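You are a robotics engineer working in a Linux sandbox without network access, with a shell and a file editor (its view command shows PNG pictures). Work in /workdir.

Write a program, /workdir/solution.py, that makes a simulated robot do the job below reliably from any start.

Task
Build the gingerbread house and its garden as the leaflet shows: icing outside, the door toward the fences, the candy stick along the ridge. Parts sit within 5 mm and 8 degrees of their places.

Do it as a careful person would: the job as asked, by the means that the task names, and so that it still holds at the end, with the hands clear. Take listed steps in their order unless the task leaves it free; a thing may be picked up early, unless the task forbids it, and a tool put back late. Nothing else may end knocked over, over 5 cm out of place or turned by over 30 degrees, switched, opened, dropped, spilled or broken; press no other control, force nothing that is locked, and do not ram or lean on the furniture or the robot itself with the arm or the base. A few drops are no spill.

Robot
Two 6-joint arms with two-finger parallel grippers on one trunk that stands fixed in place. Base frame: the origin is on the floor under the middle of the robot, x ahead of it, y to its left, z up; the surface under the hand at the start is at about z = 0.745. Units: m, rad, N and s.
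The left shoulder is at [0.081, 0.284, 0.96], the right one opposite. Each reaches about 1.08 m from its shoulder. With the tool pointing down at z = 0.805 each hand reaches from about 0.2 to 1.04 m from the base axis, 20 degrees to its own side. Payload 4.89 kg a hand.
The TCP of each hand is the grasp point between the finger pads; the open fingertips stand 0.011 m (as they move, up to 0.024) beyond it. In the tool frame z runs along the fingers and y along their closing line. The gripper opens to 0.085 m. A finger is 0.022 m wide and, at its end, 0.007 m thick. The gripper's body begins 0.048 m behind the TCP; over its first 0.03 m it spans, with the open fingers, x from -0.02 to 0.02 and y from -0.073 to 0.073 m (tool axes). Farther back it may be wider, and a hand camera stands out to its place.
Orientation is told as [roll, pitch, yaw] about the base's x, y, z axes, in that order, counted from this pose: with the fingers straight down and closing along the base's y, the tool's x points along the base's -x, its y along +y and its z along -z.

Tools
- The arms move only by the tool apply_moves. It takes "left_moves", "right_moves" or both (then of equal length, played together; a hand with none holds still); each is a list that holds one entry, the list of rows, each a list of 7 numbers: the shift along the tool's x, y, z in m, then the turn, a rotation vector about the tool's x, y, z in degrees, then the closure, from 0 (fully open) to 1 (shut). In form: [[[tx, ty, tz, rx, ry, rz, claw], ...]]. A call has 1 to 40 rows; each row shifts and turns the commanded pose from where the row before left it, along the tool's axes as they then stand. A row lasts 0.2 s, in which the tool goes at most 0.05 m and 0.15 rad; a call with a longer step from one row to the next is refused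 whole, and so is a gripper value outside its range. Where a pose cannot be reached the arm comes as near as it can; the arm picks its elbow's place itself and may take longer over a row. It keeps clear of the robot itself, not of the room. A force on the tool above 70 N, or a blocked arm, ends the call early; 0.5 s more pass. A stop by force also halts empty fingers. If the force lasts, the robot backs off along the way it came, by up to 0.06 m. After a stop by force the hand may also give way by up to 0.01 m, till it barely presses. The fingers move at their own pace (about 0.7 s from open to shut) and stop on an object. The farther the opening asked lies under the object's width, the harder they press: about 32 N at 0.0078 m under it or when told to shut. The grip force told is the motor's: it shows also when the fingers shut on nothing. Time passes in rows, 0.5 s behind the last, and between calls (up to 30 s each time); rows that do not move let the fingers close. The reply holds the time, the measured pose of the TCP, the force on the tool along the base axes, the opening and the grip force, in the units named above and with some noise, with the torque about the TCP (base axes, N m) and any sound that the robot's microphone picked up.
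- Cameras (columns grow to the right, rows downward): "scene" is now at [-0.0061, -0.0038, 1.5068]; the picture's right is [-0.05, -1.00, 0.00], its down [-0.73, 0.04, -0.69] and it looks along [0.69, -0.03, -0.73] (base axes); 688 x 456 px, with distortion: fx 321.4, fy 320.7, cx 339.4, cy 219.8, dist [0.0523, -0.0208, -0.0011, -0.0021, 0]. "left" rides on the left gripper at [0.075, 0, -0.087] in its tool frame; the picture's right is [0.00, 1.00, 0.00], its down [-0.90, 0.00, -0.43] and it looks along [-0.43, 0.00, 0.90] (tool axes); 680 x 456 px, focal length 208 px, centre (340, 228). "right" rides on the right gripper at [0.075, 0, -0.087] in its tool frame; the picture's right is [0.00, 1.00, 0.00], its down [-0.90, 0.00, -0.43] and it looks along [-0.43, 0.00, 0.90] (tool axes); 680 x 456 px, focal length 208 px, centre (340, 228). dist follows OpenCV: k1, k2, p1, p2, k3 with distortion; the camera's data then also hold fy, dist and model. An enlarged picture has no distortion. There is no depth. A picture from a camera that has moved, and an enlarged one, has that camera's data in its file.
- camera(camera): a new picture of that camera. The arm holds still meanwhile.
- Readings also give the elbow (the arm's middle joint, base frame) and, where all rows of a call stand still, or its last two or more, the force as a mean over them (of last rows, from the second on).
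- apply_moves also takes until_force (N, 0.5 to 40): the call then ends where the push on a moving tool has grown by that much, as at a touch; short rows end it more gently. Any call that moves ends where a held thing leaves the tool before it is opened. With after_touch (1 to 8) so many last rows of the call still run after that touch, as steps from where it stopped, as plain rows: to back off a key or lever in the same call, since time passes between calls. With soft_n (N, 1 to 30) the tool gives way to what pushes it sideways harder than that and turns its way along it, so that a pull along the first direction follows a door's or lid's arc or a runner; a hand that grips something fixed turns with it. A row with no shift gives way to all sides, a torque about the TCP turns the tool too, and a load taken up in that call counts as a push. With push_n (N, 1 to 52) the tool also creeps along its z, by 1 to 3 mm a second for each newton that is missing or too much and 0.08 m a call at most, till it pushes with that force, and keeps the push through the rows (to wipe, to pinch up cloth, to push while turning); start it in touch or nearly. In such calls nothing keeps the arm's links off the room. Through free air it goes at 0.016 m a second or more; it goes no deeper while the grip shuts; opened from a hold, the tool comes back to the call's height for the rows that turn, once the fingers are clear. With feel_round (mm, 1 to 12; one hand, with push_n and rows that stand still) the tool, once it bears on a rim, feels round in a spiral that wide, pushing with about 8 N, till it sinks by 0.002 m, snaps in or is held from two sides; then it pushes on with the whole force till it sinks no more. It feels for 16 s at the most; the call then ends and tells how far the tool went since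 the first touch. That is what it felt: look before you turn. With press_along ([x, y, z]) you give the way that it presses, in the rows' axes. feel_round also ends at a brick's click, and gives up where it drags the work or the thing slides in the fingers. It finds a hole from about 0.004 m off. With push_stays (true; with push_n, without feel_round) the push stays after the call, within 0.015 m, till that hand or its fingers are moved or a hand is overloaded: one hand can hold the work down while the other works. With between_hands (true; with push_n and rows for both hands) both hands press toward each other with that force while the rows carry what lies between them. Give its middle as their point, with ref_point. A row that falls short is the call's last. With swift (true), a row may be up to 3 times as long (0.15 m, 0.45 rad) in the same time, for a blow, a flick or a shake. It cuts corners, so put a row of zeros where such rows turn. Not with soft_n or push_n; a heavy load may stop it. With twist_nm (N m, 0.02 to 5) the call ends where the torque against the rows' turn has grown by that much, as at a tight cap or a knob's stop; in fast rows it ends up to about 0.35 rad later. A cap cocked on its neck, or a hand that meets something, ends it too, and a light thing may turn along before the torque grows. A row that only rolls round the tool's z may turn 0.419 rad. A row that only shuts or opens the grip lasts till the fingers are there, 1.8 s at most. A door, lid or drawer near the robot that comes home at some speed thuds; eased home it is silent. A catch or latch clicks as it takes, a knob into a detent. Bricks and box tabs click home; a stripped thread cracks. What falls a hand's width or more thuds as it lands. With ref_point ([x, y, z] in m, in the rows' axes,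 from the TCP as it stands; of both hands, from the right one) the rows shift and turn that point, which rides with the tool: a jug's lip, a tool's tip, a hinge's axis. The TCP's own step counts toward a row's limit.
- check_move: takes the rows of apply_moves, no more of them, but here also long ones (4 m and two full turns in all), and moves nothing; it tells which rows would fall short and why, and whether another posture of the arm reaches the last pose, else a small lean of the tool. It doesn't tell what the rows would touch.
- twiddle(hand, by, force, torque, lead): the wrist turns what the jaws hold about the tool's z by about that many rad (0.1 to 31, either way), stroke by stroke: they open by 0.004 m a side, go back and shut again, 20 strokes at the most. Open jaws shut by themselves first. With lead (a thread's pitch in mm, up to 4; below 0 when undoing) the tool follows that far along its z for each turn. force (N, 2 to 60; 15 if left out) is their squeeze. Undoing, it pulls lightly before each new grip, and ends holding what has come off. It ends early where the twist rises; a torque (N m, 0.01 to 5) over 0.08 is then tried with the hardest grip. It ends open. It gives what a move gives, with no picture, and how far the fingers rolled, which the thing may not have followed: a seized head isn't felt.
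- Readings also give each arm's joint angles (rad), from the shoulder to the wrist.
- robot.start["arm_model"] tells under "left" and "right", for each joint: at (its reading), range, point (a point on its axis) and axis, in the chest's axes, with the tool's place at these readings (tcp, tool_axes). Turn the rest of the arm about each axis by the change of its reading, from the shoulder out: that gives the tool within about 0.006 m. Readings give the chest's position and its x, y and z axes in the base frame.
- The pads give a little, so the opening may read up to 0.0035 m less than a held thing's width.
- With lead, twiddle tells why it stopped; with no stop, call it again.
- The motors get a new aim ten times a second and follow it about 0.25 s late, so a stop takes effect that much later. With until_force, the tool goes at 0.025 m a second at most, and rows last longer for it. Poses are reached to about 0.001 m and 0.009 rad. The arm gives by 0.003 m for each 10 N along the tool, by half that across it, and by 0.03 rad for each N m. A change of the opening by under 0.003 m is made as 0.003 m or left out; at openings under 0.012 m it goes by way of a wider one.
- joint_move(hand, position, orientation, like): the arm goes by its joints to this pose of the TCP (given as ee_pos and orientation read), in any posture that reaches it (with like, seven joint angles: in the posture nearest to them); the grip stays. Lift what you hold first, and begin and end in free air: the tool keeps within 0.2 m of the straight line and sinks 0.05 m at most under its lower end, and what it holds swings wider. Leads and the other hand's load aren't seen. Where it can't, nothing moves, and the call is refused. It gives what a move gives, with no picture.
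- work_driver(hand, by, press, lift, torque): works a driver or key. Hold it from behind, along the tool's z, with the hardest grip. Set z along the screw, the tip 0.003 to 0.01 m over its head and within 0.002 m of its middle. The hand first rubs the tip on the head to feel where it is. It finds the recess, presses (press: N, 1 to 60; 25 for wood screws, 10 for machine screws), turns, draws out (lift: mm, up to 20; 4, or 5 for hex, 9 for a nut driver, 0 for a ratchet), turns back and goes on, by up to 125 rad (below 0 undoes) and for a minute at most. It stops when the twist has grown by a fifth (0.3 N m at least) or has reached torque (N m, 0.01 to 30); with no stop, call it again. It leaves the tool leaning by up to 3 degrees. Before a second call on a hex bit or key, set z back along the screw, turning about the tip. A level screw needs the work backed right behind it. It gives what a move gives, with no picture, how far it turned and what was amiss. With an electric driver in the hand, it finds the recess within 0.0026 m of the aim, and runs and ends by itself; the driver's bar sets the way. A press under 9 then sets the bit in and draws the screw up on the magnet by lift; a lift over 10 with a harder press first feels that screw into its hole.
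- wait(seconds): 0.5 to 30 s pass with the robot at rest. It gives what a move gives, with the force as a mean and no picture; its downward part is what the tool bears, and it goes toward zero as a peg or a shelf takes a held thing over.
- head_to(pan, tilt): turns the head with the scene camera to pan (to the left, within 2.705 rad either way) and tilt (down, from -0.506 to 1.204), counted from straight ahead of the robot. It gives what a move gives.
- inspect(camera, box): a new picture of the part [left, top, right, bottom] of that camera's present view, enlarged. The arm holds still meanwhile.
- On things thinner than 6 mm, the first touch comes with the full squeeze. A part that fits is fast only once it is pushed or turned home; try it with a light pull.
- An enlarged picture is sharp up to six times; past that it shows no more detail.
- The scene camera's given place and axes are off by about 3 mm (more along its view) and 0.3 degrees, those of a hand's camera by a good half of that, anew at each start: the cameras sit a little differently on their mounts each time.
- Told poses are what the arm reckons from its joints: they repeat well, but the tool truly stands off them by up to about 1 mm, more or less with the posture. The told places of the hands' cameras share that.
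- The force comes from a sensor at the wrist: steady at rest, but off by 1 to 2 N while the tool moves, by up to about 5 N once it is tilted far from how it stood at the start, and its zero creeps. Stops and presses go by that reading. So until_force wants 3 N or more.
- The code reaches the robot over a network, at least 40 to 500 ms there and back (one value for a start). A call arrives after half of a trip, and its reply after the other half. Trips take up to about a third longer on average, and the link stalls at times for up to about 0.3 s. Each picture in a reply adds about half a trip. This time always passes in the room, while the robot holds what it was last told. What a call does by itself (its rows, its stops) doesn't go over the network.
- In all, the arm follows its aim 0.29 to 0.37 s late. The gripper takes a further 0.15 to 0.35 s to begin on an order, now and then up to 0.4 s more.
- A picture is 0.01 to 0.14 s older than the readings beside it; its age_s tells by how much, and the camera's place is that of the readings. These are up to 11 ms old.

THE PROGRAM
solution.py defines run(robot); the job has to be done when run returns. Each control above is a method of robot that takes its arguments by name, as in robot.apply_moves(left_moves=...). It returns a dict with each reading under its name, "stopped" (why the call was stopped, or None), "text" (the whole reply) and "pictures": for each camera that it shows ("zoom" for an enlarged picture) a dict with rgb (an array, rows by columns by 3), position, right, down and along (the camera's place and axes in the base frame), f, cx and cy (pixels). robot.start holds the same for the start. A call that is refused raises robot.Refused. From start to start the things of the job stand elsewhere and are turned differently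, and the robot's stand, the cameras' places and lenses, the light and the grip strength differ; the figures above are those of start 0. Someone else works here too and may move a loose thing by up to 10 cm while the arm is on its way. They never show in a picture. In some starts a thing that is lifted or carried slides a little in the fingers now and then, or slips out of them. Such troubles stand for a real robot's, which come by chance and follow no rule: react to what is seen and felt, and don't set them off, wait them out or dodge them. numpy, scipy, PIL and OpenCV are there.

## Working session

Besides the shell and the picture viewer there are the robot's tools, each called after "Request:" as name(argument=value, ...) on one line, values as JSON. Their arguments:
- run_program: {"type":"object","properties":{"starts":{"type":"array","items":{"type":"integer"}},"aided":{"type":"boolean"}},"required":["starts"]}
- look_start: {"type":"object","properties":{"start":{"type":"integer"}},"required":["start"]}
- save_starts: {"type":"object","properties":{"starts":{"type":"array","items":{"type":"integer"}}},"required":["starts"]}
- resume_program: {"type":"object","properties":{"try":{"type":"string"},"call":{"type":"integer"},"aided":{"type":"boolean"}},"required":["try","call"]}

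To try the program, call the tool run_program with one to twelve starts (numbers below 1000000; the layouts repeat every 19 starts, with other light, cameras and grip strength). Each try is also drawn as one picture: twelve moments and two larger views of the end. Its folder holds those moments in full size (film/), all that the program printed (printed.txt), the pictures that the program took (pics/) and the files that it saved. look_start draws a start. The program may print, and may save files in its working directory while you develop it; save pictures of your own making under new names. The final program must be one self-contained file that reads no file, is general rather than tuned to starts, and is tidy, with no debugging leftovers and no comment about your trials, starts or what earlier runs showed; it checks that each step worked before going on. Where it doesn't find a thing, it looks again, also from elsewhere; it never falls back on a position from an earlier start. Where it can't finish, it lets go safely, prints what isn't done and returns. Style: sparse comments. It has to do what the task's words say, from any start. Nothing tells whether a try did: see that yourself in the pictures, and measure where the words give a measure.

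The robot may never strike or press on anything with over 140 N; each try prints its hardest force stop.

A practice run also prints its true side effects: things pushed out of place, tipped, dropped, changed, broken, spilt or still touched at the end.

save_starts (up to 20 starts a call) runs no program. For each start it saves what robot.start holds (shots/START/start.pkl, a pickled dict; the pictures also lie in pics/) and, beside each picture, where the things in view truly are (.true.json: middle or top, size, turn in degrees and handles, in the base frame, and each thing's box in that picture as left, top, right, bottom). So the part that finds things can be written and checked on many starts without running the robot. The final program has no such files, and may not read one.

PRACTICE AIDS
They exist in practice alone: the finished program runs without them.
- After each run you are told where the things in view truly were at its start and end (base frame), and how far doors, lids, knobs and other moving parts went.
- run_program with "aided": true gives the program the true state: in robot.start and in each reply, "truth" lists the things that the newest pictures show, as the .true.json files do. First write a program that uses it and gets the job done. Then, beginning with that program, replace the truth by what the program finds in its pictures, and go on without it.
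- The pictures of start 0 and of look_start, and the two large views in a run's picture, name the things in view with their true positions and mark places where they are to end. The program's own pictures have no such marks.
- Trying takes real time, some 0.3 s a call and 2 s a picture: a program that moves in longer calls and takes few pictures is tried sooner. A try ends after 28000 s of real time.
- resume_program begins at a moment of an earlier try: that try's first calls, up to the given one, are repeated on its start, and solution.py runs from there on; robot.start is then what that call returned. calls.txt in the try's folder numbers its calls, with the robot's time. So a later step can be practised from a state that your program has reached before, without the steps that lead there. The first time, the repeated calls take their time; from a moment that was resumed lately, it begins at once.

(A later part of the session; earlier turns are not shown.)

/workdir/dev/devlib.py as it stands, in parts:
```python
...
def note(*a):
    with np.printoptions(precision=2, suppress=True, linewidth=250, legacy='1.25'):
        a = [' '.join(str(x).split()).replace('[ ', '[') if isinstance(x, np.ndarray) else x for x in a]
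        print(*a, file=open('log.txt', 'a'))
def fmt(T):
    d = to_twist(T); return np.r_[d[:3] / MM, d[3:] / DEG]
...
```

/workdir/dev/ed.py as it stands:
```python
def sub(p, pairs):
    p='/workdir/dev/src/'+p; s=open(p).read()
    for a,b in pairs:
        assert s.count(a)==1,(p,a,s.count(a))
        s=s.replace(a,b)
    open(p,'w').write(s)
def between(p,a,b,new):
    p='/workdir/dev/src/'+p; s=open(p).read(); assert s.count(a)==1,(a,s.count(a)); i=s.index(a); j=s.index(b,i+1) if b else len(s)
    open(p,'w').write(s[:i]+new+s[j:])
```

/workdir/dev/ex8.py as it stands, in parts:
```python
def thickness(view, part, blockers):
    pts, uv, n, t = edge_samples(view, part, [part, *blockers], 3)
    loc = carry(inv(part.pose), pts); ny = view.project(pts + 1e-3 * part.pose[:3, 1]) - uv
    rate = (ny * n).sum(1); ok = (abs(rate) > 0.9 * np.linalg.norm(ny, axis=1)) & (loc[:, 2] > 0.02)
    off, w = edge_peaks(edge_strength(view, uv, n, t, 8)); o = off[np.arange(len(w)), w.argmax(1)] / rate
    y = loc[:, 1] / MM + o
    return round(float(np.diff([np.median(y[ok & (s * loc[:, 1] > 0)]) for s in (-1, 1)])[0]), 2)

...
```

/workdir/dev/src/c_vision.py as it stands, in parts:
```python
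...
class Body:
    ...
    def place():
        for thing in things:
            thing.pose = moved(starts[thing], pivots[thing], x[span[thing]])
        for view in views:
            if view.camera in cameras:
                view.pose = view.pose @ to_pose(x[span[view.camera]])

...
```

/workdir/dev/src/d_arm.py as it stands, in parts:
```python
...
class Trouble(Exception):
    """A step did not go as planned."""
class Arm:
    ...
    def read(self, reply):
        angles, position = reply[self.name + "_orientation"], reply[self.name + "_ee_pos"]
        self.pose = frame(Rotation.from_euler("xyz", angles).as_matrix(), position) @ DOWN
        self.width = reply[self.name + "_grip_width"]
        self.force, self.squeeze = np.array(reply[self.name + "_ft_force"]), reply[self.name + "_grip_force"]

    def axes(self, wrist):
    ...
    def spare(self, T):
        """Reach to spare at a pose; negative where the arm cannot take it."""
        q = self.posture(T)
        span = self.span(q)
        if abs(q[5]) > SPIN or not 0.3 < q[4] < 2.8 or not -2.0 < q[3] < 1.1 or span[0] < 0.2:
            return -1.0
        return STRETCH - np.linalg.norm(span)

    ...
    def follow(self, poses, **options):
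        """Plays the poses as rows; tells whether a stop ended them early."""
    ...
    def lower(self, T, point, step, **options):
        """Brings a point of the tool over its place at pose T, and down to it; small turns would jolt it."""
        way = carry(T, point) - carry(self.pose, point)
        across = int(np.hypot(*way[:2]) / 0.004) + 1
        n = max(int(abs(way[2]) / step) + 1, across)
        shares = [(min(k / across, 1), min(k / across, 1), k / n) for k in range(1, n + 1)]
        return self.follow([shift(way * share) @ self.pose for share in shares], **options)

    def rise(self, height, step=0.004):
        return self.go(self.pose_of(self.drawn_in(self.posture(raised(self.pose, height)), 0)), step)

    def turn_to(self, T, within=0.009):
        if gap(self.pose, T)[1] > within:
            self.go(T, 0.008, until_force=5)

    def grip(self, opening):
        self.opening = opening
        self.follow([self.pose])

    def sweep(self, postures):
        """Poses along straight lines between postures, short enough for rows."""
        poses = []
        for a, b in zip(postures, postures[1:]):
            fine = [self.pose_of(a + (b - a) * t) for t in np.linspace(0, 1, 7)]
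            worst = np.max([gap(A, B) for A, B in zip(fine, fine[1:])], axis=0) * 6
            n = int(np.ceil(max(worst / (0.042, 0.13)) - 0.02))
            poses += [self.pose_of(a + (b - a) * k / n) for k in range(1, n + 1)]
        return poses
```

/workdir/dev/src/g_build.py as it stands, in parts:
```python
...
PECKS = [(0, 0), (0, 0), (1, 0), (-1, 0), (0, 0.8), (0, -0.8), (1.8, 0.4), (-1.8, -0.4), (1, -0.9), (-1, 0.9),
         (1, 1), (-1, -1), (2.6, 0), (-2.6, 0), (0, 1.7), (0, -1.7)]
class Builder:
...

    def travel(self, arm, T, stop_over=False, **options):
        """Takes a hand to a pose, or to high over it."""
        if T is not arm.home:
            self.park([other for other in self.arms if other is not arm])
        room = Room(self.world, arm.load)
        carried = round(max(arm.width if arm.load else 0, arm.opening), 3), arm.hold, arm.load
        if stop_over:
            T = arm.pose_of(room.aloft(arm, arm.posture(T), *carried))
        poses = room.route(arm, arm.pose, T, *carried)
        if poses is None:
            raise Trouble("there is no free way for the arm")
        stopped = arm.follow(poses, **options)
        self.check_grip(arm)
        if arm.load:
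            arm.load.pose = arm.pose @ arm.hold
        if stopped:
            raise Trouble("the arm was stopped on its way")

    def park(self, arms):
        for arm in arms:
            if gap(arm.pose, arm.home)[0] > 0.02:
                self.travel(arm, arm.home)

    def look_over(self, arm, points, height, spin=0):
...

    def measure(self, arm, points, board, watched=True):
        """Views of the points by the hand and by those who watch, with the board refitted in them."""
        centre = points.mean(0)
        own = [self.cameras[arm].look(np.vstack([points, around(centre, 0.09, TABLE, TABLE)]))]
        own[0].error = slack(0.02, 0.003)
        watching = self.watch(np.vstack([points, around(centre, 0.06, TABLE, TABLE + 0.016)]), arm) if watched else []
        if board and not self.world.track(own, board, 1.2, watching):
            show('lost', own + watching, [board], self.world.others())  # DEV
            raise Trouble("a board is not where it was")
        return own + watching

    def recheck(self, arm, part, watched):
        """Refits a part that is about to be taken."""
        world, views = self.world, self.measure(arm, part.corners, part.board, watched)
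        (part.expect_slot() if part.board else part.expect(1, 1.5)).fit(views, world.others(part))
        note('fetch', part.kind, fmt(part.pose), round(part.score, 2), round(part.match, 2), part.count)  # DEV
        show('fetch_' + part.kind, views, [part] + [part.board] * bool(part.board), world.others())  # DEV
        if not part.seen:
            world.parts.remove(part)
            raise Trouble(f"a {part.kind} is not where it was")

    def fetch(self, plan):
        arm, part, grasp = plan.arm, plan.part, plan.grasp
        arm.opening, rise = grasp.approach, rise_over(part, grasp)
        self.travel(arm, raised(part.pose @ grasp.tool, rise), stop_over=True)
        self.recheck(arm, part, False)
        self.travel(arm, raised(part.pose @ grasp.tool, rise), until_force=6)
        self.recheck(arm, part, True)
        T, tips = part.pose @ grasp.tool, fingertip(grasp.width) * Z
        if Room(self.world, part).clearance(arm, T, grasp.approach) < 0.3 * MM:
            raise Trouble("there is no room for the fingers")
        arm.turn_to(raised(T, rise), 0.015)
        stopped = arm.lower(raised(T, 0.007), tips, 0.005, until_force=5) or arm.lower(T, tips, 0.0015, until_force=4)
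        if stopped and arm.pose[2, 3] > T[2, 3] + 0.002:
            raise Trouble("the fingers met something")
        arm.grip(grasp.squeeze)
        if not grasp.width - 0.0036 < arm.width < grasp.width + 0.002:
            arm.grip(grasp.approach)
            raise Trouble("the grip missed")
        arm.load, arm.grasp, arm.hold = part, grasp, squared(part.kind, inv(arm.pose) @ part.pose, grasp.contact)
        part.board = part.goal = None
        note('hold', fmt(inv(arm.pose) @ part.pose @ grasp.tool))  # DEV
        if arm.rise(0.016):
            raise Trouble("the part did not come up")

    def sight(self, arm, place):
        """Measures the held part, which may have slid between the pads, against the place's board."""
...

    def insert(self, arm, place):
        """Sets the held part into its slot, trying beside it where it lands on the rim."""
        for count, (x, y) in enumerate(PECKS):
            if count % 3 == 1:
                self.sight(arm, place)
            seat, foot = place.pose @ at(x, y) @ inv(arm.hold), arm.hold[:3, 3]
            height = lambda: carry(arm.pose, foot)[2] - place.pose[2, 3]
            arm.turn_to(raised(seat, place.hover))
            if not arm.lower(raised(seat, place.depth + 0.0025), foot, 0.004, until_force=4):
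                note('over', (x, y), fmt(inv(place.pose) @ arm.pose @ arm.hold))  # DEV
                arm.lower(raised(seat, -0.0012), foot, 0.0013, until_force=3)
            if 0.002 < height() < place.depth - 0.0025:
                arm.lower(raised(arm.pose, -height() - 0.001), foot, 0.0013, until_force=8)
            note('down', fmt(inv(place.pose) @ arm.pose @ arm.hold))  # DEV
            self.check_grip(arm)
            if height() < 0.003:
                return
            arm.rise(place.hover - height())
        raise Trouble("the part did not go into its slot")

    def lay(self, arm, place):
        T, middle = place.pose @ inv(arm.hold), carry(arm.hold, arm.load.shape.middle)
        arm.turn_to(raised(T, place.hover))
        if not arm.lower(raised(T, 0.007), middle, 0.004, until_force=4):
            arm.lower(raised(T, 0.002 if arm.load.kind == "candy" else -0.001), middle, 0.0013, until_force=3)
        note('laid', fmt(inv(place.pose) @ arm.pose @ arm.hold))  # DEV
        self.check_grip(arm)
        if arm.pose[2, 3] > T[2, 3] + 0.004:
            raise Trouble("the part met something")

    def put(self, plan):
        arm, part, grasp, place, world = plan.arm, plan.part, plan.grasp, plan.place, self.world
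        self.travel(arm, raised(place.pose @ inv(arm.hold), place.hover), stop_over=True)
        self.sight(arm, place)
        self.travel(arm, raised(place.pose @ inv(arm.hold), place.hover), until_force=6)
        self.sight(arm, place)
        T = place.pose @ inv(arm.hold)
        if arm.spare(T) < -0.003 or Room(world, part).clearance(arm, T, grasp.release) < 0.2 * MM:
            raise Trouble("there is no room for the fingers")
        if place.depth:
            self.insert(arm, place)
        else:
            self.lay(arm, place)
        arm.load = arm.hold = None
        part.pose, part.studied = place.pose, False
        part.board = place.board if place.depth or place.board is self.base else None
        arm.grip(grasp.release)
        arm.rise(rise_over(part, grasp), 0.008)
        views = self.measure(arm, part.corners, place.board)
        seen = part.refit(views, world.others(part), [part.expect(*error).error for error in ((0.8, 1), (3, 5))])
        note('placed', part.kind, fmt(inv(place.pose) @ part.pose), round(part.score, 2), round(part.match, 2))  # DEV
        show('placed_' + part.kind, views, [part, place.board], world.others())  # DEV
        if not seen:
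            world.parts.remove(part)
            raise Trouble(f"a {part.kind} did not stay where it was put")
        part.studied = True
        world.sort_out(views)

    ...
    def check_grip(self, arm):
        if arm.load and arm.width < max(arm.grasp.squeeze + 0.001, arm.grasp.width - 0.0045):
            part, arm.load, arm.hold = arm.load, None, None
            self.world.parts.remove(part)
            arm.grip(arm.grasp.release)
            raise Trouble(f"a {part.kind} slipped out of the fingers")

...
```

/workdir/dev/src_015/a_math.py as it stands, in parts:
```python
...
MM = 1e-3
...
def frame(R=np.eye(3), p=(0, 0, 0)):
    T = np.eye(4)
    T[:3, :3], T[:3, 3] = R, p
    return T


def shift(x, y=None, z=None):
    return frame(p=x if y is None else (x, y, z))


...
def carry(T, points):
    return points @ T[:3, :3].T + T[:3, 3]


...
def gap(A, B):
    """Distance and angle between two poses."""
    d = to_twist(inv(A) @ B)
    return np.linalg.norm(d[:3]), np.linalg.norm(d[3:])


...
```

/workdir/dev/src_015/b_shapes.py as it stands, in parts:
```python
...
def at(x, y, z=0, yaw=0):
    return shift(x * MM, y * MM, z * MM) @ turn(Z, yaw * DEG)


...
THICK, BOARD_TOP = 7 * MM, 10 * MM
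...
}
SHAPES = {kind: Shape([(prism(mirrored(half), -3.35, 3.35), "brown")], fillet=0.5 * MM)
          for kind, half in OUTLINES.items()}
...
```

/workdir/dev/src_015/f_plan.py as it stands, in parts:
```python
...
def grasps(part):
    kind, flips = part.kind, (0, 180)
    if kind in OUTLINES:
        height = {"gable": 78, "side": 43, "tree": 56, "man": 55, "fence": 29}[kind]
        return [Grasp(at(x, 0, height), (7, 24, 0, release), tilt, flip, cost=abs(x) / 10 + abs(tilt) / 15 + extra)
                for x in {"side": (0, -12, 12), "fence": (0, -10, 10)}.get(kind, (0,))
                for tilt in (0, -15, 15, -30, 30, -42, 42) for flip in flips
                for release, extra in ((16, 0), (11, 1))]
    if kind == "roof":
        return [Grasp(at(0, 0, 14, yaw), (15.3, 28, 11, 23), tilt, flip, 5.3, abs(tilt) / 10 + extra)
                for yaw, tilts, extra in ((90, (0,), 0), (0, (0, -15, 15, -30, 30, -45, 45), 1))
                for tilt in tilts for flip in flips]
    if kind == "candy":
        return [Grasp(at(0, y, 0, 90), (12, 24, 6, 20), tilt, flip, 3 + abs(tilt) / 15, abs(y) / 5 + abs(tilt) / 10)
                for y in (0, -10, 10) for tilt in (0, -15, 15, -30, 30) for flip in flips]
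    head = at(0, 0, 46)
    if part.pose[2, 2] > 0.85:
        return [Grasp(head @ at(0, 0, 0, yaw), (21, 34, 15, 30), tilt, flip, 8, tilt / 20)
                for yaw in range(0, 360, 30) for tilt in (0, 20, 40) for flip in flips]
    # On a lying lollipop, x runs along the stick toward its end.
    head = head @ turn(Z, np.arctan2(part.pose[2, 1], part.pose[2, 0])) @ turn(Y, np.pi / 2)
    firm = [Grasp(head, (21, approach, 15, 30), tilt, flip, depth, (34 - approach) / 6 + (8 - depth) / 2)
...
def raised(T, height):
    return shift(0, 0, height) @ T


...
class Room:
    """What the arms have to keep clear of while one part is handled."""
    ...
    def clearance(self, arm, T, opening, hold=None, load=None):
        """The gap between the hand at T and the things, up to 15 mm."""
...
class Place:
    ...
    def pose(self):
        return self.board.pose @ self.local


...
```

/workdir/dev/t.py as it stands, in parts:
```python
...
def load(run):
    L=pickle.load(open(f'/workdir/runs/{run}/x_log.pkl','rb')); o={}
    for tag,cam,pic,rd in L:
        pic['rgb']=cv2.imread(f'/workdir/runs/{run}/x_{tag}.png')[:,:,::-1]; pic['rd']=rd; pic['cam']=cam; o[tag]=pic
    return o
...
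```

```bash
cd /workdir; for s in runs/020*; do echo $s; grep -E "RESULT" $s/log.txt; done
```

```text
runs/020_start1
RESULT gable l 6.4:7.2/0.1>3.3:6.8/8.2  6.8:6.8/1.1>3.7:6.8/7.3  7.5:6.8/0.4>4.4:6.8/5.0  8:8.8/0.1>4.8:6.4/17.2  6.4:6.8/1.7>2.5:6.4/16.8  7.2:8.1/0.1>4.0:6.4/18.6  6.4:6.8/1.3>3.3:6.4/17.1  6.8:6.8/1.5>3.7:6.4/17.3  7.5:8.1/0.0>4.4:6.8/5.0  8:8.8/0.1>4.8:6.8/5.7
RESULT gable l ramp 4.6:6.4/16.9  ramp 3.6:6.4/17.6  ramp 5.0:6.4/16.6  ramp 4.2:6.4/17.7  ramp 5.4:6.8/3.3  ramp 3.0:6.4/18.2  ramp 4.6:6.4/16.2  ramp 3.6:6.4/16.1
RESULT side l 3.0:6.4/19.0  3.2:6.4/17.8  3.4:6.4/18.7  3.6:6.4/18.1  3.8:6.4/18.9  4.0:6.4/18.0  4.2:6.8/5.4  4.4:6.8/5.3  4.6:6.8/4.7  4.8:6.8/5.3  5.0:6.8/5.2  5.2:6.8/3.3  5.4:6.8/3.2  5.6:6.8/2.9  5.8:6.8/3.2  6.0:6.8/2.7  6.2:6.8/1.1  6.4:6.8/2.3  6.6:6.8/0.4
RESULT side l 3.0:6.4/18.7  3.2:6.4/7.0  3.4:6.4/18.1  3.6:6.4/18.2  3.8:6.8/6.3  4.0:6.4/17.4  4.2:6.4/16.6  4.4:6.8/5.1  4.6:6.8/4.8  4.8:6.8/4.8  5.0:6.8/4.5  5.2:6.8/4.6  5.4:6.8/3.6  5.6:6.8/2.3  5.8:6.8/3.2  6.0:6.8/0.2  6.2:6.8/1.3  6.4:7.2/0.0  6.6:6.8/0.0
runs/020_start5
RESULT gable l 6.4:7.3/0.1>3.3:6.5/21.8  6.8:6.7/1.7>3.7:6.7/11.0  7.5:8.1/0.0>4.4:6.7/7.5  8:8.4/0.0>4.8:6.5/20.9  6.4:6.7/2.4>2.5:6.5/21.5  7.2:8.1/0.1>4.0:6.7/8.1  6.4:6.7/1.0>3.3:6.5/20.4  6.8:6.7/2.3>3.7:6.5/21.3  7.5:8.1/0.0>4.4:6.5/23.3  8:8.1/0.0>4.8:6.5/21.9
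RESULT gable l ramp 4.6:6.5/21.0  ramp 3.6:6.5/20.6  ramp 5.0:6.7/5.6  ramp 4.2:6.5/20.9  ramp 5.4:6.5/21.3  ramp 3.0:6.5/22.4  ramp 4.6:6.5/21.3  ramp 3.6:6.5/21.1
RESULT side l 3.0:5.9/24.6  3.2:6.5/21.4  3.4:5.9/24.5  3.6:5.9/24.0  3.8:5.9/25.1  4.0:5.9/24.5  4.2:5.9/23.3  4.4:6.5/22.4  4.6:6.5/5.2  4.8:6.5/5.2  5.0:6.5/22.0  5.2:6.5/21.5  5.4:6.5/22.2  5.6:6.5/3.0  5.8:6.5/0.6  6.0:6.5/2.6  6.2:6.7/2.7  6.4:6.7/1.4  6.6:6.7/1.8
RESULT side l 3.0:6.5/24.0  3.2:6.5/24.4  3.4:6.5/22.4  3.6:6.5/23.7  3.8:6.5/23.8  4.0:6.5/23.5  4.2:6.5/23.1  4.4:6.5/23.6  4.6:6.7/6.1  4.8:6.5/21.3  5.0:6.5/21.6  5.2:6.5/21.4  5.4:6.5/21.1  5.6:6.7/2.7  5.8:6.7/1.8  6.0:6.7/1.4  6.2:6.7/2.2  6.4:7.3/0.0  6.6:6.7/1.8
```

```bash
cd /workdir; python3 -c "
import cv2,numpy as np
a=cv2.imread('runs/019_start3/s131_fetch_tree.jpg')[:,:680]; b=cv2.imread('runs/019_start1/s089_fetch_man.jpg')[:,:680]
cv2.imwrite('v/a.png',cv2.resize(np.hstack([a,b]),None,fx=1.4,fy=1.4))"
```

```text
(no output)
```

View /workdir/v/a.png

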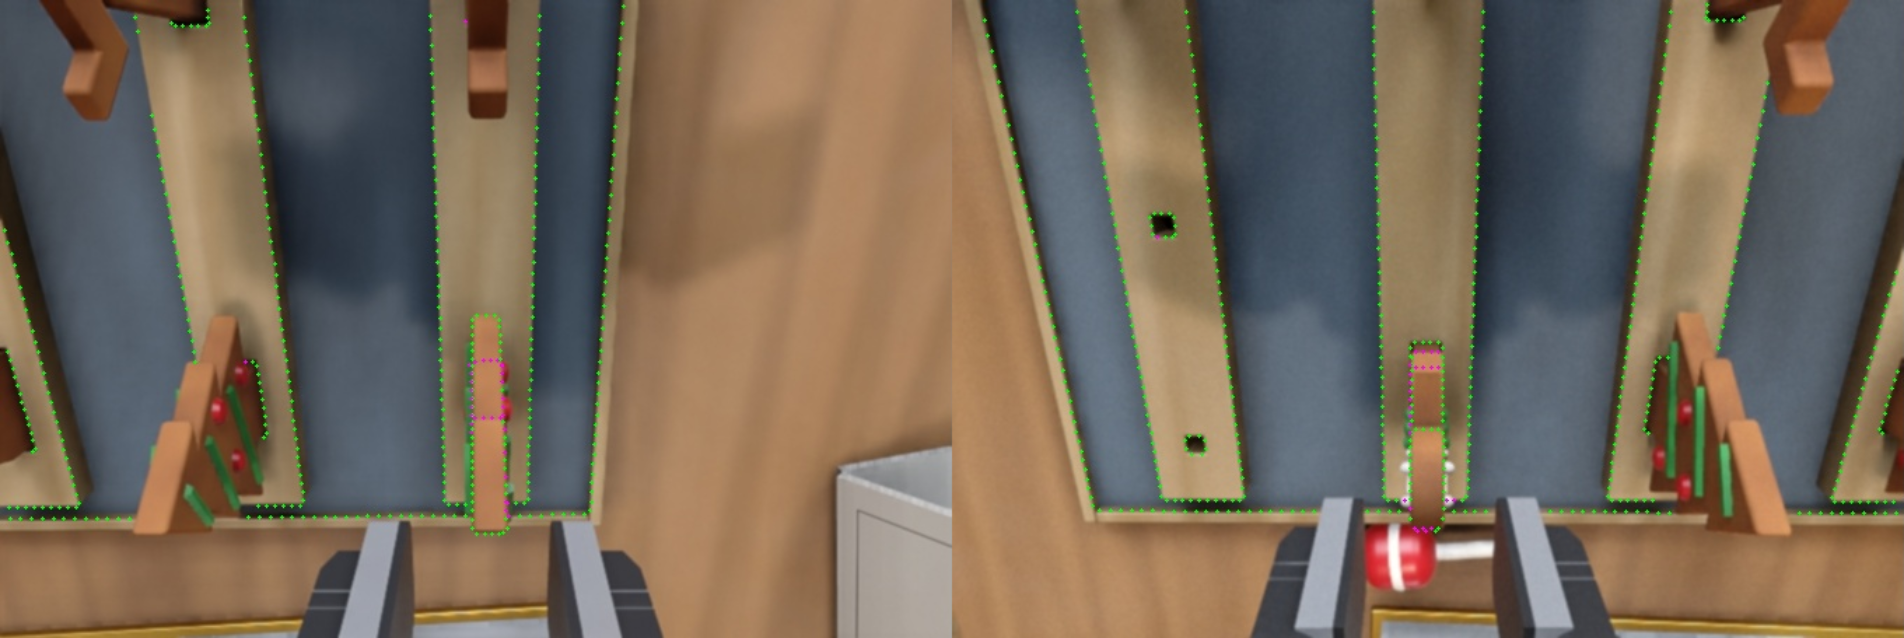

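```bash
cd /workdir; cp -r dev/src dev/src_020; cat dev/ed.py; cat dev/lg.sh; cat > /tmp/e1.py <<'EOF'
exec(open('dev/ed.py').read())
sub('b_shapes.py', [("-3.35, 3.35", "-3.5, 3.5")])
sub('d_arm.py', [
('''        self.force, self.squeeze = np.array(reply[self.name + "_ft_force"]), reply[self.name + "_grip_force"]
''', '''        self.squeeze = reply[self.name + "_grip_force"]
        self.force = np.array(reply.get(self.name + "_mean force", reply[self.name + "_ft_force"]))
'''),
('''        return self.follow([shift(way * share) @ self.pose for share in shares], **options)
''', '''        return self.follow([shift(way * share) @ self.pose for share in shares + [1] * 3], **options)
'''),
('''    def sweep(self, postures):''', '''    def pinch(self, opening):
        """Closes on a thing; a biscuit is dented by the full squeeze, so it is asked just under its thickness."""
        if opening != THICK:
            return self.grip(opening)
        self.grip(THICK)
        for under in np.arange(0.9, 2.2, 0.15) * MM:
            self.grip(THICK + 0.004)
            self.grip(THICK - under)
            if self.squeeze > 1.7:
                return

    def holds(self):
        if self.squeeze < 0.7:
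            self.read(self.robot.wait(seconds=0.5))
        return self.squeeze >= 0.7

    def sweep(self, postures):'''),
])
sub('f_plan.py', [("(7, 24, 0, release)", "(7, 24, 7, release)"), ("(12, 24, 6, 20)", "(12, 24, 9, 20)")])
sub('g_build.py', [
('''        arm.grip(grasp.squeeze)
        if not grasp.width - 0.0036 < arm.width < grasp.width + 0.002:
''', '''        arm.pinch(grasp.squeeze)
        if not (arm.holds() and abs(arm.width - grasp.width) < 0.0036):
'''),
('''        if arm.load and arm.width < max(arm.grasp.squeeze + 0.001, arm.grasp.width - 0.0045):
''', '''        if arm.load and not arm.holds():
'''),
("self.recheck(arm, part, False)", "self.recheck(arm, part)"),
("self.recheck(arm, part, True)", "self.recheck(arm, part)"),
("def recheck(self, arm, part, watched):", "def recheck(self, arm, part):"),
("self.measure(arm, part.corners, part.board, watched)", "self.measure(arm, part.corners, part.board)"),
("def measure(self, arm, points, board, watched=True):", "def measure(self, arm, points, board):"),
(", arm) if watched else []", ", arm)"),
('''        T = place.pose @ inv(arm.hold)
        if arm.spare(T) < -0.003 or Room(world, part).clearance(arm, T, grasp.release) < 0.2 * MM:
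            raise Trouble("there is no room for the fingers")
''', ''),
('''        T, middle = place.pose @ inv(arm.hold), carry(arm.hold, arm.load.shape.middle)
''', '''        T, middle = self.seat(arm, place.pose), carry(arm.hold, arm.load.shape.middle)
'''),
('''            if gap(arm.pose, arm.home)[0] > 0.02:
                self.travel(arm, arm.home)
''', '''            if arm.load:
                aside = (0.64, 0.42 * arm.side, 0.85)
                self.travel(arm, frame(arm.pose[:3, :3], aside), stop_over=True, alone=True)
            elif gap(arm.pose, arm.home)[0] > 0.02:
                self.travel(arm, arm.home, alone=True)
'''),
("def travel(self, arm, T, stop_over=False, **options):", "def travel(self, arm, T, stop_over=False, alone=False, **options):"),
("        if T is not arm.home:\n", "        if not alone:\n"),
])
between('g_build.py', "    def insert(self, arm, place):", "    def lay(self", '''    def seat(self, arm, pose, drops=(0,)):
        """The tool's pose that has the held part at a pose, or as little over it as the fingers need."""
        room = Room(self.world, arm.load)
        for drop in drops:
            T = raised(pose, drop) @ inv(arm.hold)
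            if arm.spare(T) > -0.003 and room.clearance(arm, T, arm.grasp.release) > 0.2 * MM:
                return T
        raise Trouble("there is no room for the fingers")

    def insert(self, arm, place):
        """Sets the held part into its slot, trying beside it where it lands on the rim."""
        def height():
            return (arm.pose @ arm.hold)[2, 3] - place.pose[2, 3]

        drops = np.arange(0, place.depth - 0.004, 0.0015)
        for x, y in PECKS:
            self.seat(arm, place.pose, drops)
            T, foot = place.pose @ at(x, y) @ inv(arm.hold), arm.hold[:3, 3]
            arm.turn_to(raised(T, place.hover))
            stopped = arm.lower(raised(T, place.depth + 0.0025), foot, 0.004, until_force=4)
            note('over', (x, y), fmt(inv(place.pose) @ arm.pose @ arm.hold))  # DEV
            free = arm.force[2]
            stopped = stopped or arm.lower(raised(T, place.depth - 0.004), foot, 0.0013, until_force=3)
            self.check_grip(arm)
            if stopped or arm.force[2] > free + 0.7:
                self.sight(arm, place)
            if height() < place.depth - 0.0022:
                depth = arm.pose[2, 3] - self.seat(arm, place.pose, drops)[2, 3]
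                arm.lower(raised(arm.pose, -depth - 0.0005), foot, 0.0016, until_force=5)
                note('down', fmt(inv(place.pose) @ arm.pose @ arm.hold))  # DEV
                return
            arm.rise(place.hover - height())
        raise Trouble("the part did not go into its slot")

''')
EOF
python3 /tmp/e1.py && sh dev/mk.sh && echo ok
```

```text
def sub(p, pairs):
    p='/workdir/dev/src/'+p; s=open(p).read()
    for a,b in pairs:
        assert s.count(a)==1,(p,a,s.count(a))
        s=s.replace(a,b)
    open(p,'w').write(s)
def between(p,a,b,new):
    p='/workdir/dev/src/'+p; s=open(p).read(); assert s.count(a)==1,(a,s.count(a)); i=s.index(a); j=s.index(b,i+1) if b else len(s)
    open(p,'w').write(s[:i]+new+s[j:])
# lg.sh run [pattern to drop]
sed -n '/^PLAN/,$p' /workdir/runs/$1/log.txt | grep -v -E "^(slot|loose|still|leaflet|icing)" | grep -v -E "${2:-zzzz}"
ok
```

Request:
run_program(starts=[0,3,4,5])

```text
start 0: the program ran to its end; ended at 1630 s after 936 calls; force stops 0; side effects: gb pop0 is still touched; picture: runs/021_start0/film.png
truly, at the start (base frame, m): slotted house base middle [0.751, -0.052, 0.753], turned -98.0 degrees; door gable middle [0.745, 0.311, 0.802], turned -94.0 degrees; window gable middle [0.81, 0.306, 0.802], turned -94.0 degrees; gingerbread side middle [0.68, 0.316, 0.778], turned -94.0 degrees; gingerbread side middle [0.615, 0.321, 0.778], turned -94.0 degrees; gingerbread tree middle [0.799, 0.171, 0.79], turned -94.0 degrees; gingerbread tree middle [0.734, 0.176, 0.79], turned -94.0 degrees; red lollipop middle [0.702, 0.221, 0.762], turned 159.0 degrees; red lollipop middle [0.58, 0.143, 0.762], turned -174.0 degrees; gingerbread man middle [0.669, 0.181, 0.784], turned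 -94.0 degrees; gingerbread fence middle [0.574, -0.288, 0.769], turned -90.0 degrees; gingerbread fence middle [0.573, -0.393, 0.769], turned -90.0 degrees; gingerbread roof middle [0.709, -0.271, 0.761], turned -90.0 degrees; gingerbread roof middle [0.708, -0.376, 0.761], turned -90.0 degrees; candy stick middle [0.707, -0.452, 0.765], turned -90.0 degrees; roof board middle [0.663, -0.349, 0.755], turned -90.0 degrees
truly, at the end (base frame, m): slotted house base middle [0.751, -0.052, 0.753], turned -98.0 degrees; door gable middle [0.738, -0.05, 0.8], turned -98.0 degrees; window gable middle [0.832, -0.062, 0.8], turned 82.0 degrees; gingerbread side middle [0.779, -0.098, 0.776], turned -8.0 degrees; gingerbread side middle [0.791, -0.016, 0.776], turned 172.0 degrees; gingerbread tree middle [0.798, 0.039, 0.788], turned -97.0 degrees; gingerbread tree middle [0.773, -0.152, 0.788], turned -98.0 degrees; red lollipop middle [0.712, 0.059, 0.795], turned -99.0 degrees; red lollipop middle [0.688, -0.15, 0.778], turned 132.0 degrees; gingerbread man middle [0.696, -0.086, 0.782], turned -97.0 degrees; gingerbread fence middle [0.574, -0.288, 0.769], turned -90.0 degrees; gingerbread fence middle [0.573, -0.393, 0.769], turned -90.0 degrees; gingerbread roof middle [0.782, -0.09, 0.833], turned 82.0 degrees; gingerbread roof middle [0.791, -0.022, 0.833], turned 82.0 degrees; candy stick middle [0.786, -0.056, 0.858], turned -98.0 degrees; gable board middle [0.706, 0.264, 0.753], turned -94.0 degrees
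Looking again: a roof is not where it was.
Looking again: a lollipop did not stay where it was put.
Looking again: the part did not go into its slot.
Looking again: the part did not go into its slot.
Looking again: the part did not go into its slot.
Not done: lollipop

start 3: the program ran to its end; ended at 730 s after 416 calls; force stops 0; side effects: gb pop0 is still touched; picture: runs/021_start3/film.png
truly, at the start (base frame, m): slotted house base middle [0.742, -0.105, 0.753], turned 93.0 degrees; door gable middle [0.735, 0.245, 0.802], turned -90.0 degrees; window gable middle [0.8, 0.245, 0.802], turned -90.0 degrees; gingerbread side middle [0.67, 0.245, 0.778], turned -90.0 degrees; gingerbread side middle [0.605, 0.245, 0.778], turned -90.0 degrees; gingerbread tree middle [0.8, 0.11, 0.79], turned -90.0 degrees; gingerbread tree middle [0.735, 0.11, 0.79], turned -90.0 degrees; red lollipop middle [0.605, 0.155, 0.78], turned -90.0 degrees; red lollipop middle [0.578, -0.002, 0.756], turned 68.0 degrees; gingerbread man middle [0.67, 0.11, 0.784], turned -90.0 degrees; gingerbread fence middle [0.588, -0.358, 0.769], turned -84.0 degrees; gingerbread fence middle [0.599, -0.463, 0.769], turned -84.0 degrees; gingerbread roof middle [0.72, -0.326, 0.761], turned -84.0 degrees; gingerbread roof middle [0.731, -0.43, 0.761], turned -84.0 degrees; candy stick middle [0.74, -0.506, 0.765], turned -84.0 degrees; gable board middle [0.7, 0.195, 0.753], turned -90.0 degrees
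truly, at the end (base frame, m): slotted house base middle [0.742, -0.105, 0.753], turned 93.0 degrees; door gable middle [0.755, -0.104, 0.8], turned 93.0 degrees; window gable middle [0.659, -0.109, 0.8], turned -86.0 degrees; gingerbread side middle [0.704, -0.066, 0.776], turned -177.0 degrees; gingerbread side middle [0.709, -0.149, 0.776], turned 3.0 degrees; gingerbread tree middle [0.701, -0.011, 0.788], turned 94.0 degrees; gingerbread tree middle [0.713, -0.202, 0.788], turned 93.0 degrees; red lollipop middle [0.785, 0.004, 0.795], turned 18.0 degrees; red lollipop middle [0.578, -0.002, 0.756], turned 68.0 degrees; gingerbread man middle [0.789, -0.06, 0.782], turned -87.0 degrees; gingerbread fence middle [0.588, -0.358, 0.769], turned -84.0 degrees; gingerbread fence middle [0.599, -0.463, 0.769], turned -84.0 degrees; gingerbread roof middle [0.707, -0.141, 0.833], turned 93.0 degrees; gingerbread roof middle [0.704, -0.073, 0.833], turned -87.0 degrees; candy stick middle [0.706, -0.107, 0.858], turned 93.0 degrees; gable board middle [0.7, 0.195, 0.753], turned -90.0 degrees
Looking again: the part is not in the hand as it was.
Looking again: the part is not in the hand as it was.
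Looking again: the part is not in the hand as it was.
Looking again: the part is not in the hand as it was.
Not done: lollipop, lollipop

start 4: the program ran to its end; ended at 965 s after 568 calls; force stops 0; side effects: none; picture: runs/021_start4/film.png
truly, at the start (base frame, m): slotted house base middle [0.591, -0.052, 0.753], turned 89.0 degrees; door gable middle [0.688, 0.314, 0.802], turned -88.0 degrees; window gable middle [0.753, 0.316, 0.802], turned -88.0 degrees; gingerbread side middle [0.623, 0.312, 0.778], turned -88.0 degrees; gingerbread side middle [0.558, 0.31, 0.778], turned -88.0 degrees; gingerbread tree middle [0.758, 0.181, 0.79], turned -88.0 degrees; gingerbread tree middle [0.693, 0.179, 0.79], turned -88.0 degrees; red lollipop middle [0.58, 0.195, 0.763], turned 39.0 degrees; red lollipop middle [0.604, 0.112, 0.756], turned 95.0 degrees; gingerbread man middle [0.628, 0.177, 0.784], turned -88.0 degrees; gingerbread fence middle [0.56, -0.295, 0.769], turned -88.0 degrees; gingerbread fence middle [0.563, -0.4, 0.769], turned -88.0 degrees; gingerbread roof middle [0.695, -0.274, 0.761], turned -88.0 degrees; gingerbread roof middle [0.697, -0.378, 0.761], turned -88.0 degrees; candy stick middle [0.699, -0.454, 0.765], turned -88.0 degrees; gable board middle [0.655, 0.263, 0.753], turned -88.0 degrees
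truly, at the end (base frame, m): slotted house base middle [0.591, -0.052, 0.753], turned 89.0 degrees; door gable middle [0.604, -0.053, 0.8], turned 89.0 degrees; window gable middle [0.509, -0.05, 0.8], turned -91.0 degrees; gingerbread side middle [0.557, -0.01, 0.776], turned 179.0 degrees; gingerbread side middle [0.555, -0.092, 0.776], turned -1.0 degrees; gingerbread tree middle [0.554, -0.147, 0.788], turned 88.0 degrees; gingerbread tree middle [0.559, 0.045, 0.788], turned 89.0 degrees; red lollipop middle [0.645, 0.053, 0.778], turned 13.0 degrees; red lollipop middle [0.639, -0.158, 0.778], turned -179.0 degrees; gingerbread man middle [0.642, -0.011, 0.782], turned 89.0 degrees; gingerbread fence middle [0.68, 0.008, 0.767], turned -91.0 degrees; gingerbread fence middle [0.676, -0.116, 0.767], turned 88.0 degrees; gingerbread roof middle [0.553, -0.086, 0.833], turned -91.0 degrees; gingerbread roof middle [0.555, -0.017, 0.833], turned -91.0 degrees; candy stick middle [0.556, -0.052, 0.858], turned -91.0 degrees; roof board middle [0.652, -0.353, 0.755], turned -88.0 degrees
Looking again: a roof slipped out of the fingers.

start 5: the program ran to its end; ended at 711 s after 406 calls; force stops 0; side effects: gb pop0 is still touched; picture: runs/021_start5/film.png
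truly, at the start (base frame, m): slotted house base middle [0.623, 0.012, 0.753], turned 177.0 degrees; door gable middle [0.706, 0.41, 0.802], turned -87.0 degrees; window gable middle [0.771, 0.413, 0.802], turned -87.0 degrees; gingerbread side middle [0.641, 0.407, 0.778], turned -87.0 degrees; gingerbread side middle [0.576, 0.404, 0.778], turned -87.0 degrees; gingerbread tree middle [0.777, 0.278, 0.79], turned -87.0 degrees; gingerbread tree middle [0.712, 0.275, 0.79], turned -87.0 degrees; red lollipop middle [0.674, 0.173, 0.756], turned -154.0 degrees; red lollipop middle [0.515, 0.209, 0.756], turned 85.0 degrees; gingerbread man middle [0.647, 0.272, 0.784], turned -87.0 degrees; gingerbread fence middle [0.573, -0.213, 0.769], turned -83.0 degrees; gingerbread fence middle [0.585, -0.317, 0.769], turned -83.0 degrees; gingerbread roof middle [0.705, -0.18, 0.761], turned -83.0 degrees; gingerbread roof middle [0.717, -0.284, 0.761], turned -83.0 degrees; candy stick middle [0.725, -0.359, 0.765], turned -83.0 degrees; roof board middle [0.669, -0.262, 0.755], turned -83.0 degrees
truly, at the end (base frame, m): slotted house base middle [0.623, 0.012, 0.753], turned 177.0 degrees; door gable middle [0.624, 0.025, 0.8], turned 176.0 degrees; window gable middle [0.618, -0.071, 0.8], turned -4.0 degrees; gingerbread side middle [0.579, -0.02, 0.776], turned -93.0 degrees; gingerbread side middle [0.662, -0.025, 0.776], turned 87.0 degrees; gingerbread tree middle [0.716, -0.029, 0.788], turned 177.0 degrees; gingerbread tree middle [0.525, -0.018, 0.788], turned 177.0 degrees; red lollipop middle [0.521, 0.067, 0.915], turned 153.0 degrees; red lollipop middle [0.515, 0.209, 0.756], turned 85.0 degrees; gingerbread man middle [0.584, 0.064, 0.782], turned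 -3.0 degrees; gingerbread fence middle [0.573, -0.213, 0.769], turned -83.0 degrees; gingerbread fence middle [0.585, -0.317, 0.769], turned -83.0 degrees; gingerbread roof middle [0.587, -0.022, 0.833], turned -4.0 degrees; gingerbread roof middle [0.655, -0.026, 0.833], turned 176.0 degrees; candy stick middle [0.621, -0.023, 0.858], turned -4.0 degrees; gable board middle [0.673, 0.358, 0.753], turned -87.0 degrees
Looking again: the part is not in the hand as it was.
Looking again: the part is not in the hand as it was.
Looking again: the part is not in the hand as it was.
Looking again: the part is not in the hand as it was.
Not done: lollipop, lollipop
```

View /workdir/runs/021_start4/film.png

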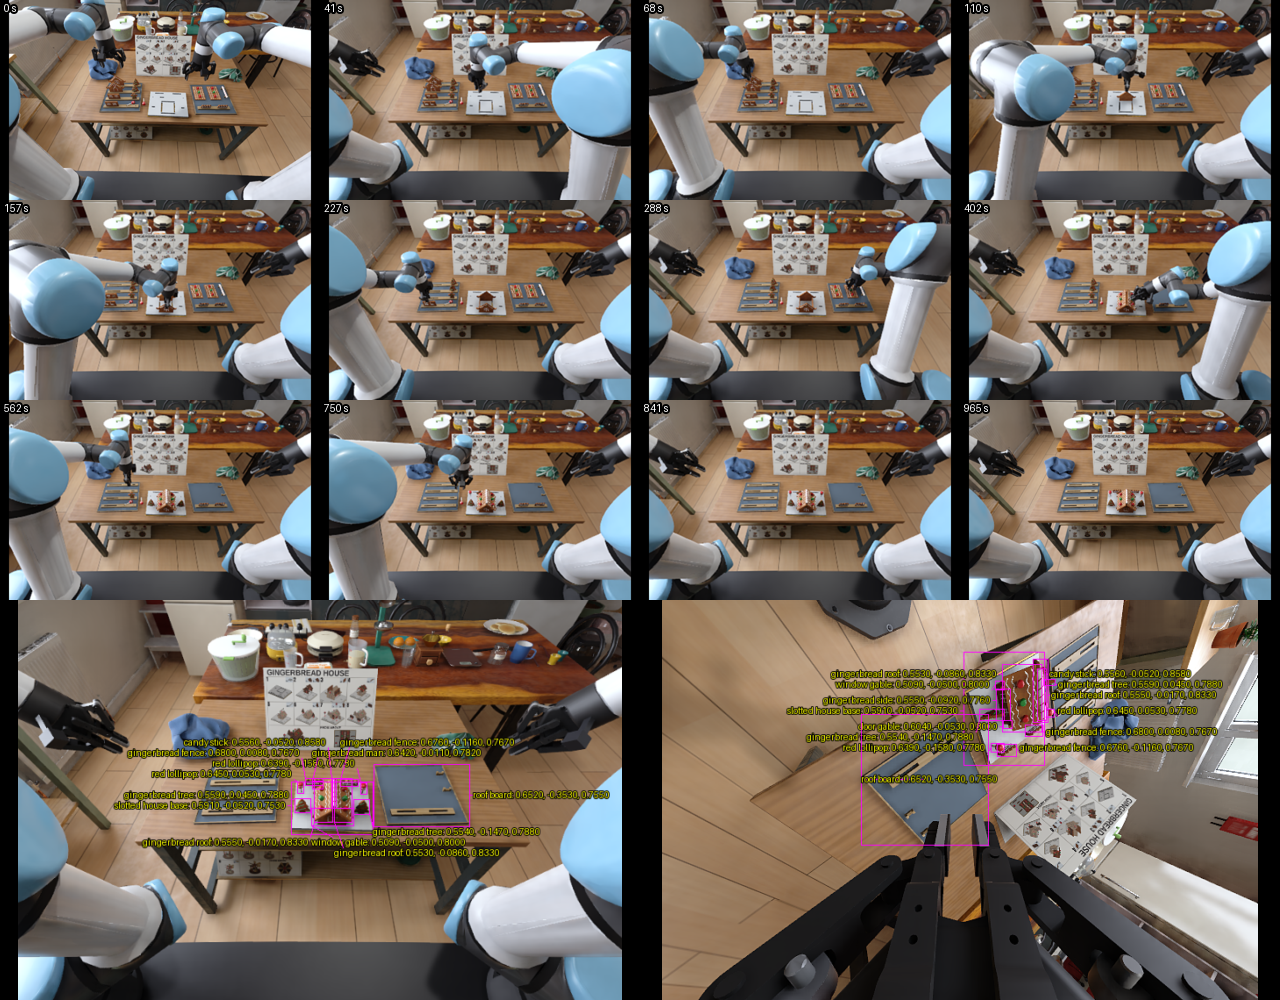

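```bash
cd /workdir; for s in 0 3 4 5; do echo == $s; grep -E "^(PLAN|TROUBLE|placed|over|study|SURVEY)|SLID" runs/021_start$s/log.txt | awk '/^over/{n++; next} /^PLAN/{n=0; printf "%s/%s ", $2, $3; next} /^placed/{print "pecks", n, $0; next} {print}' | cut -c1-130; done
```

```text
== 0
SURVEY missing {} placed 0
gable/left pecks 1 placed gable [0.33 -0.16 -0.23 0.12 -0.13 0.01] 0.87 0.76
gable/left pecks 1 placed gable [0.24 -0.14 -0.67 -0.15 0.08 0.13] 0.86 0.96
side/left pecks 1 placed side [-0.03 -0.32 -0.01 0.64 -0.38 -1.02] 0.56 0.75
side/left pecks 1 placed side [0.2 0.09 0.32 -0.37 -0.32 0.03] 0.8 0.8
roof/right pecks 0 placed roof [0.07 -0.21 -0.52 0.21 0.34 -0.08] 0.64 0.85
roof/right TROUBLE a roof is not where it was
SURVEY missing {} placed 5
roof/left pecks 0 placed roof [-0.4 -0.22 -0.17 -0.05 0.02 -0.17] 0.52 0.9
candy/right pecks 0 placed candy [-0.29 0.25 -0.08 -0.58 0. -0.28] 0.82 0.82
tree/left pecks 1 placed tree [-0.39 -0.28 -0.43 0.11 -0.1 -0.13] 0.77 0.5
tree/right pecks 1 placed tree [0.63 0.35 -0.72 0.33 0.05 0.49] 0.77 0.63
man/left pecks 1 placed man [-0.43 -0.38 -0.16 -0.15 0.07 -0.14] 0.79 0.69
study lollipop [579.95 142.27 761.71] [-0.09 0.99 -0.05] 0.83 0.89 298 [0.52 0.12 0.13 0.18 1.03 0. ]
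study lollipop [702. 220.95 762.45] [0.37 0.93 -0.04] 0.91 0.87 288 [0.49 0.12 0.12 0.19 0.98 0. ]
lollipop/left pecks 0 placed lollipop [-0.72 -0.23 -0.67 -0.09 0.36 -0. ] 0.82 0.83
lollipop/left pecks 1 placed lollipop [-0.22 -0.18 0.27 0.15 0.06 0. ] 0.55 0.82
lollipop/left pecks 0 placed lollipop [-0.52 -0.66 0.05 -0.26 0.22 -0. ] 0.79 0.85
lollipop/left sight lollipop [10.25 -0.31 -0.77 -0.44 -11.73 -0.05] 0.61 0.94 SLID
sight lollipop [4.63 -0.05 1.3 -0.07 -5.48 -0.02] 0.58 0.87 SLID
pecks 16 placed lollipop [-2.89 -4.28 -1.59 -2.79 1.48 -0. ] 0.11 0.49
TROUBLE a lollipop did not stay where it was put
SURVEY missing {} placed 11
study lollipop [787.81 113.22 756.1 ] [-0.91 -0.42 -0.06] 0.93 0.83 273 [0.56 0.12 0.13 0.19 1.65 0. ]
lollipop/left sight lollipop [5.32 -0.13 1.1 0.04 -7.21 -0.01] 0.52 0.82 SLID
sight lollipop [-4.89 0.43 -0.24 0.67 6.08 -0.08] 0.55 0.89 SLID
sight lollipop [5.21 -0.2 0.79 -0.14 -6.53 0.01] 0.61 0.88 SLID
sight lollipop [-5.14 0.46 -0.11 0.65 6.29 -0.13] 0.54 0.89 SLID
sight lollipop [5.02 -0.13 0.83 -0.12 -5.91 0.06] 0.6 0.88 SLID
sight lollipop [-5.54 0.13 -0.08 0.18 6.78 -0.11] 0.58 0.89 SLID
sight lollipop [4.86 0.23 0.49 0.33 -6.06 0.15] 0.55 0.91 SLID
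TROUBLE the part did not go into its slot
SURVEY missing {} placed 11
lollipop/left sight lollipop [-4.24 -0.7 -0.33 -0.81 4.86 -0.13] 0.57 0.9 SLID
sight lollipop [4.18 -0.03 0.65 -0.01 -5.01 0.1 ] 0.61 0.84 SLID
TROUBLE the part did not go into its slot
SURVEY missing {} placed 11
lollipop/left sight lollipop [-4.78 -0.45 -0.19 -0.52 5.82 -0.09] 0.62 0.87 SLID
sight lollipop [5.37 0.09 0.72 0.1 -6.44 0.19] 0.66 0.87 SLID
TROUBLE the part did not go into its slot
== 3
SURVEY missing {} placed 0
gable/left pecks 1 placed gable [-0.12 -0.17 -0.27 -0.21 0.03 0.27] 0.87 0.95
gable/left pecks 1 placed gable [0.22 0.04 -0.4 0.24 0.04 0.04] 0.81 0.77
side/left sight side [1.59 -0.6 1.57 -0.23 -0.18 0.54] 0.65 0.9 SLID
pecks 1 placed side [0.23 0.01 0.1 -0.18 0.33 -0.4 ] 0.7 0.93
side/left pecks 1 placed side [-0.09 -0.17 0.54 0.08 -0.1 0.09] 0.75 0.72
roof/right pecks 0 placed roof [-0.21 -0.96 -0.45 0.11 0.15 -0.28] 0.68 0.84
roof/right pecks 0 placed roof [0.23 -0.63 -0.15 0.22 0.11 -0.05] 0.7 0.81
candy/right pecks 0 placed candy [0.02 0.18 -0.05 -0.01 -0. -0.25] 0.81 0.8
tree/left pecks 1 placed tree [-0.47 -0.18 -0.43 -0.42 -0.06 0.01] 0.77 0.51
tree/right pecks 1 placed tree [-0.23 -0.02 0.14 0.09 -0.01 0.08] 0.72 0.52
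man/left pecks 1 placed man [0.07 0.31 0.17 0.15 0.04 -0.02] 0.82 0.6
study lollipop [577.83 -0.77 755.67] [0.93 -0.37 -0.03] 0.83 0.8 262 [0.54 0.12 0.19 0.22 1.53 0. ]
lollipop/left sight lollipop [0.75 2.75 0.74 2.09 0.56 0.3 ] 0.53 0.81 SLID
TROUBLE the part is not in the hand as it was
SURVEY missing {} placed 10
lollipop/left sight lollipop [-0.02 0.3 -2.27 1.5 -1.88 0.04] 0.43 0.81 SLID
TROUBLE the part is not in the hand as it was
SURVEY missing {} placed 10
lollipop/left TROUBLE the part is not in the hand as it was
SURVEY missing {} placed 10
lollipop/left TROUBLE the part is not in the hand as it was
== 4
SURVEY missing {} placed 0
gable/left pecks 1 placed gable [-0.48 -0.15 -0.44 -0.28 -0.02 -0.05] 0.91 0.94
gable/left pecks 1 placed gable [0.71 -0.1 -0.34 0.08 0. 0.03] 0.83 0.79
side/left pecks 2 placed side [0.75 0.01 0.69 -0.5 -0.25 0.01] 0.78 0.92
side/left pecks 1 placed side [0.04 0. 0.73 -0.06 -0.14 0.04] 0.79 0.79
roof/right TROUBLE a roof slipped out of the fingers
SURVEY missing {} placed 4
roof/right sight roof [0.03 -0.76 -6.72 0.06 0.45 1.59] 0.56 0.79 SLID
pecks 0 placed roof [-0.6 0.88 -0.65 -0.01 0.09 -0.02] 0.74 0.9
roof/right pecks 0 placed roof [-0.66 0.69 -0.04 -0.1 -0.29 0.01] 0.69 0.86
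candy/right pecks 0 placed candy [0.63 -0.15 -0.23 -0.02 0. -0.06] 0.86 0.83
tree/left pecks 1 placed tree [0.24 -0.29 -0.26 -0.31 0.02 -0.4 ] 0.72 0.58
tree/left pecks 1 placed tree [0.1 0.2 -0.38 -0.19 -0.14 -0.31] 0.69 0.58
man/left pecks 1 placed man [-0.35 -0.39 0.01 -0.28 0.46 0.09] 0.82 0.74
study lollipop [579.01 194.74 763.85] [0.57 -0.82 -0.07] 0.9 0.86 294 [0.5 0.11 0.12 0.18 0.96 0. ]
study lollipop [603.77 112.07 756.12] [-0.99 -0.13 -0.02] 0.93 0.82 285 [0.53 0.11 0.12 0.18 1.87 0. ]
lollipop/left pecks 0 placed lollipop [-0.45 0.03 -0.22 -0.27 0.34 -0.03] 0.83 0.79
lollipop/left pecks 1 placed lollipop [0.86 2.14 0.1 -0.91 -1.78 0. ] 0.67 0.82
lollipop/left pecks 0 placed lollipop [-0.03 -0.11 -0.62 -0.14 0.17 -0. ] 0.74 0.87
lollipop/left pecks 1 placed lollipop [0.06 0.35 0.13 0.01 0. 0. ] 0.75 0.88
fence/right pecks 1 placed fence [-0.08 0.07 0.74 0.08 -0.42 0.14] 0.92 0.31
fence/left pecks 3 placed fence [0.3 0.12 0.98 -0.42 0.69 -0.11] 0.7 0.35
SURVEY missing {} placed 14
== 5
SURVEY missing {} placed 0
gable/left pecks 1 placed gable [-0.04 -0.01 0.33 0.01 -0.16 -0.2 ] 0.71 0.94
gable/left pecks 1 placed gable [-0.61 -0.36 0.46 -0.03 0.15 -0.33] 0.73 0.85
side/left pecks 1 placed side [-0.21 -0.21 -0.53 -0.14 -0.01 0.3 ] 0.83 0.67
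side/left pecks 1 placed side [-0.19 0.04 -0.31 0.25 0.15 0.3 ] 0.8 0.79
roof/left pecks 0 placed roof [-0.05 0.09 0.39 0.6 0.51 -0.34] 0.63 0.9
roof/right pecks 0 placed roof [0.05 0.03 -0.07 0.24 0.39 -0.23] 0.68 0.88
candy/right pecks 0 placed candy [-0.06 -0.17 0.42 0.13 0. -0.37] 0.76 0.8
tree/left pecks 1 placed tree [0.03 0.42 0.06 -0.13 -0.1 0.11] 0.58 0.65
tree/left pecks 1 placed tree [0.22 0.44 -0.45 -0.07 -0.02 0.38] 0.78 0.59
man/left pecks 1 placed man [-0.36 -0.26 0.23 0.18 -0.27 0.28] 0.83 0.64
study lollipop [514.97 208.62 756.83] [0.99 -0.09 -0.08] 0.86 0.83 292 [0.53 0.11 0.12 0.19 1.24 0. ]
study lollipop [674.26 172.8 755.8 ] [-0.43 0.9 -0.05] 0.85 0.82 288 [0.52 0.12 0.14 0.19 0.96 0. ]
lollipop/left sight lollipop [-5.72 -1.47 1.19 -1.82 5.36 0.21] 0.38 0.82 SLID
TROUBLE the part is not in the hand as it was
SURVEY missing {} placed 10
lollipop/left TROUBLE the part is not in the hand as it was
SURVEY missing {} placed 10
lollipop/left sight lollipop [-6.07 -1.37 1.12 -1.69 5.77 0.22] 0.43 0.81 SLID
TROUBLE the part is not in the hand as it was
SURVEY missing {} placed 10
lollipop/left TROUBLE the part is not in the hand as it was
```

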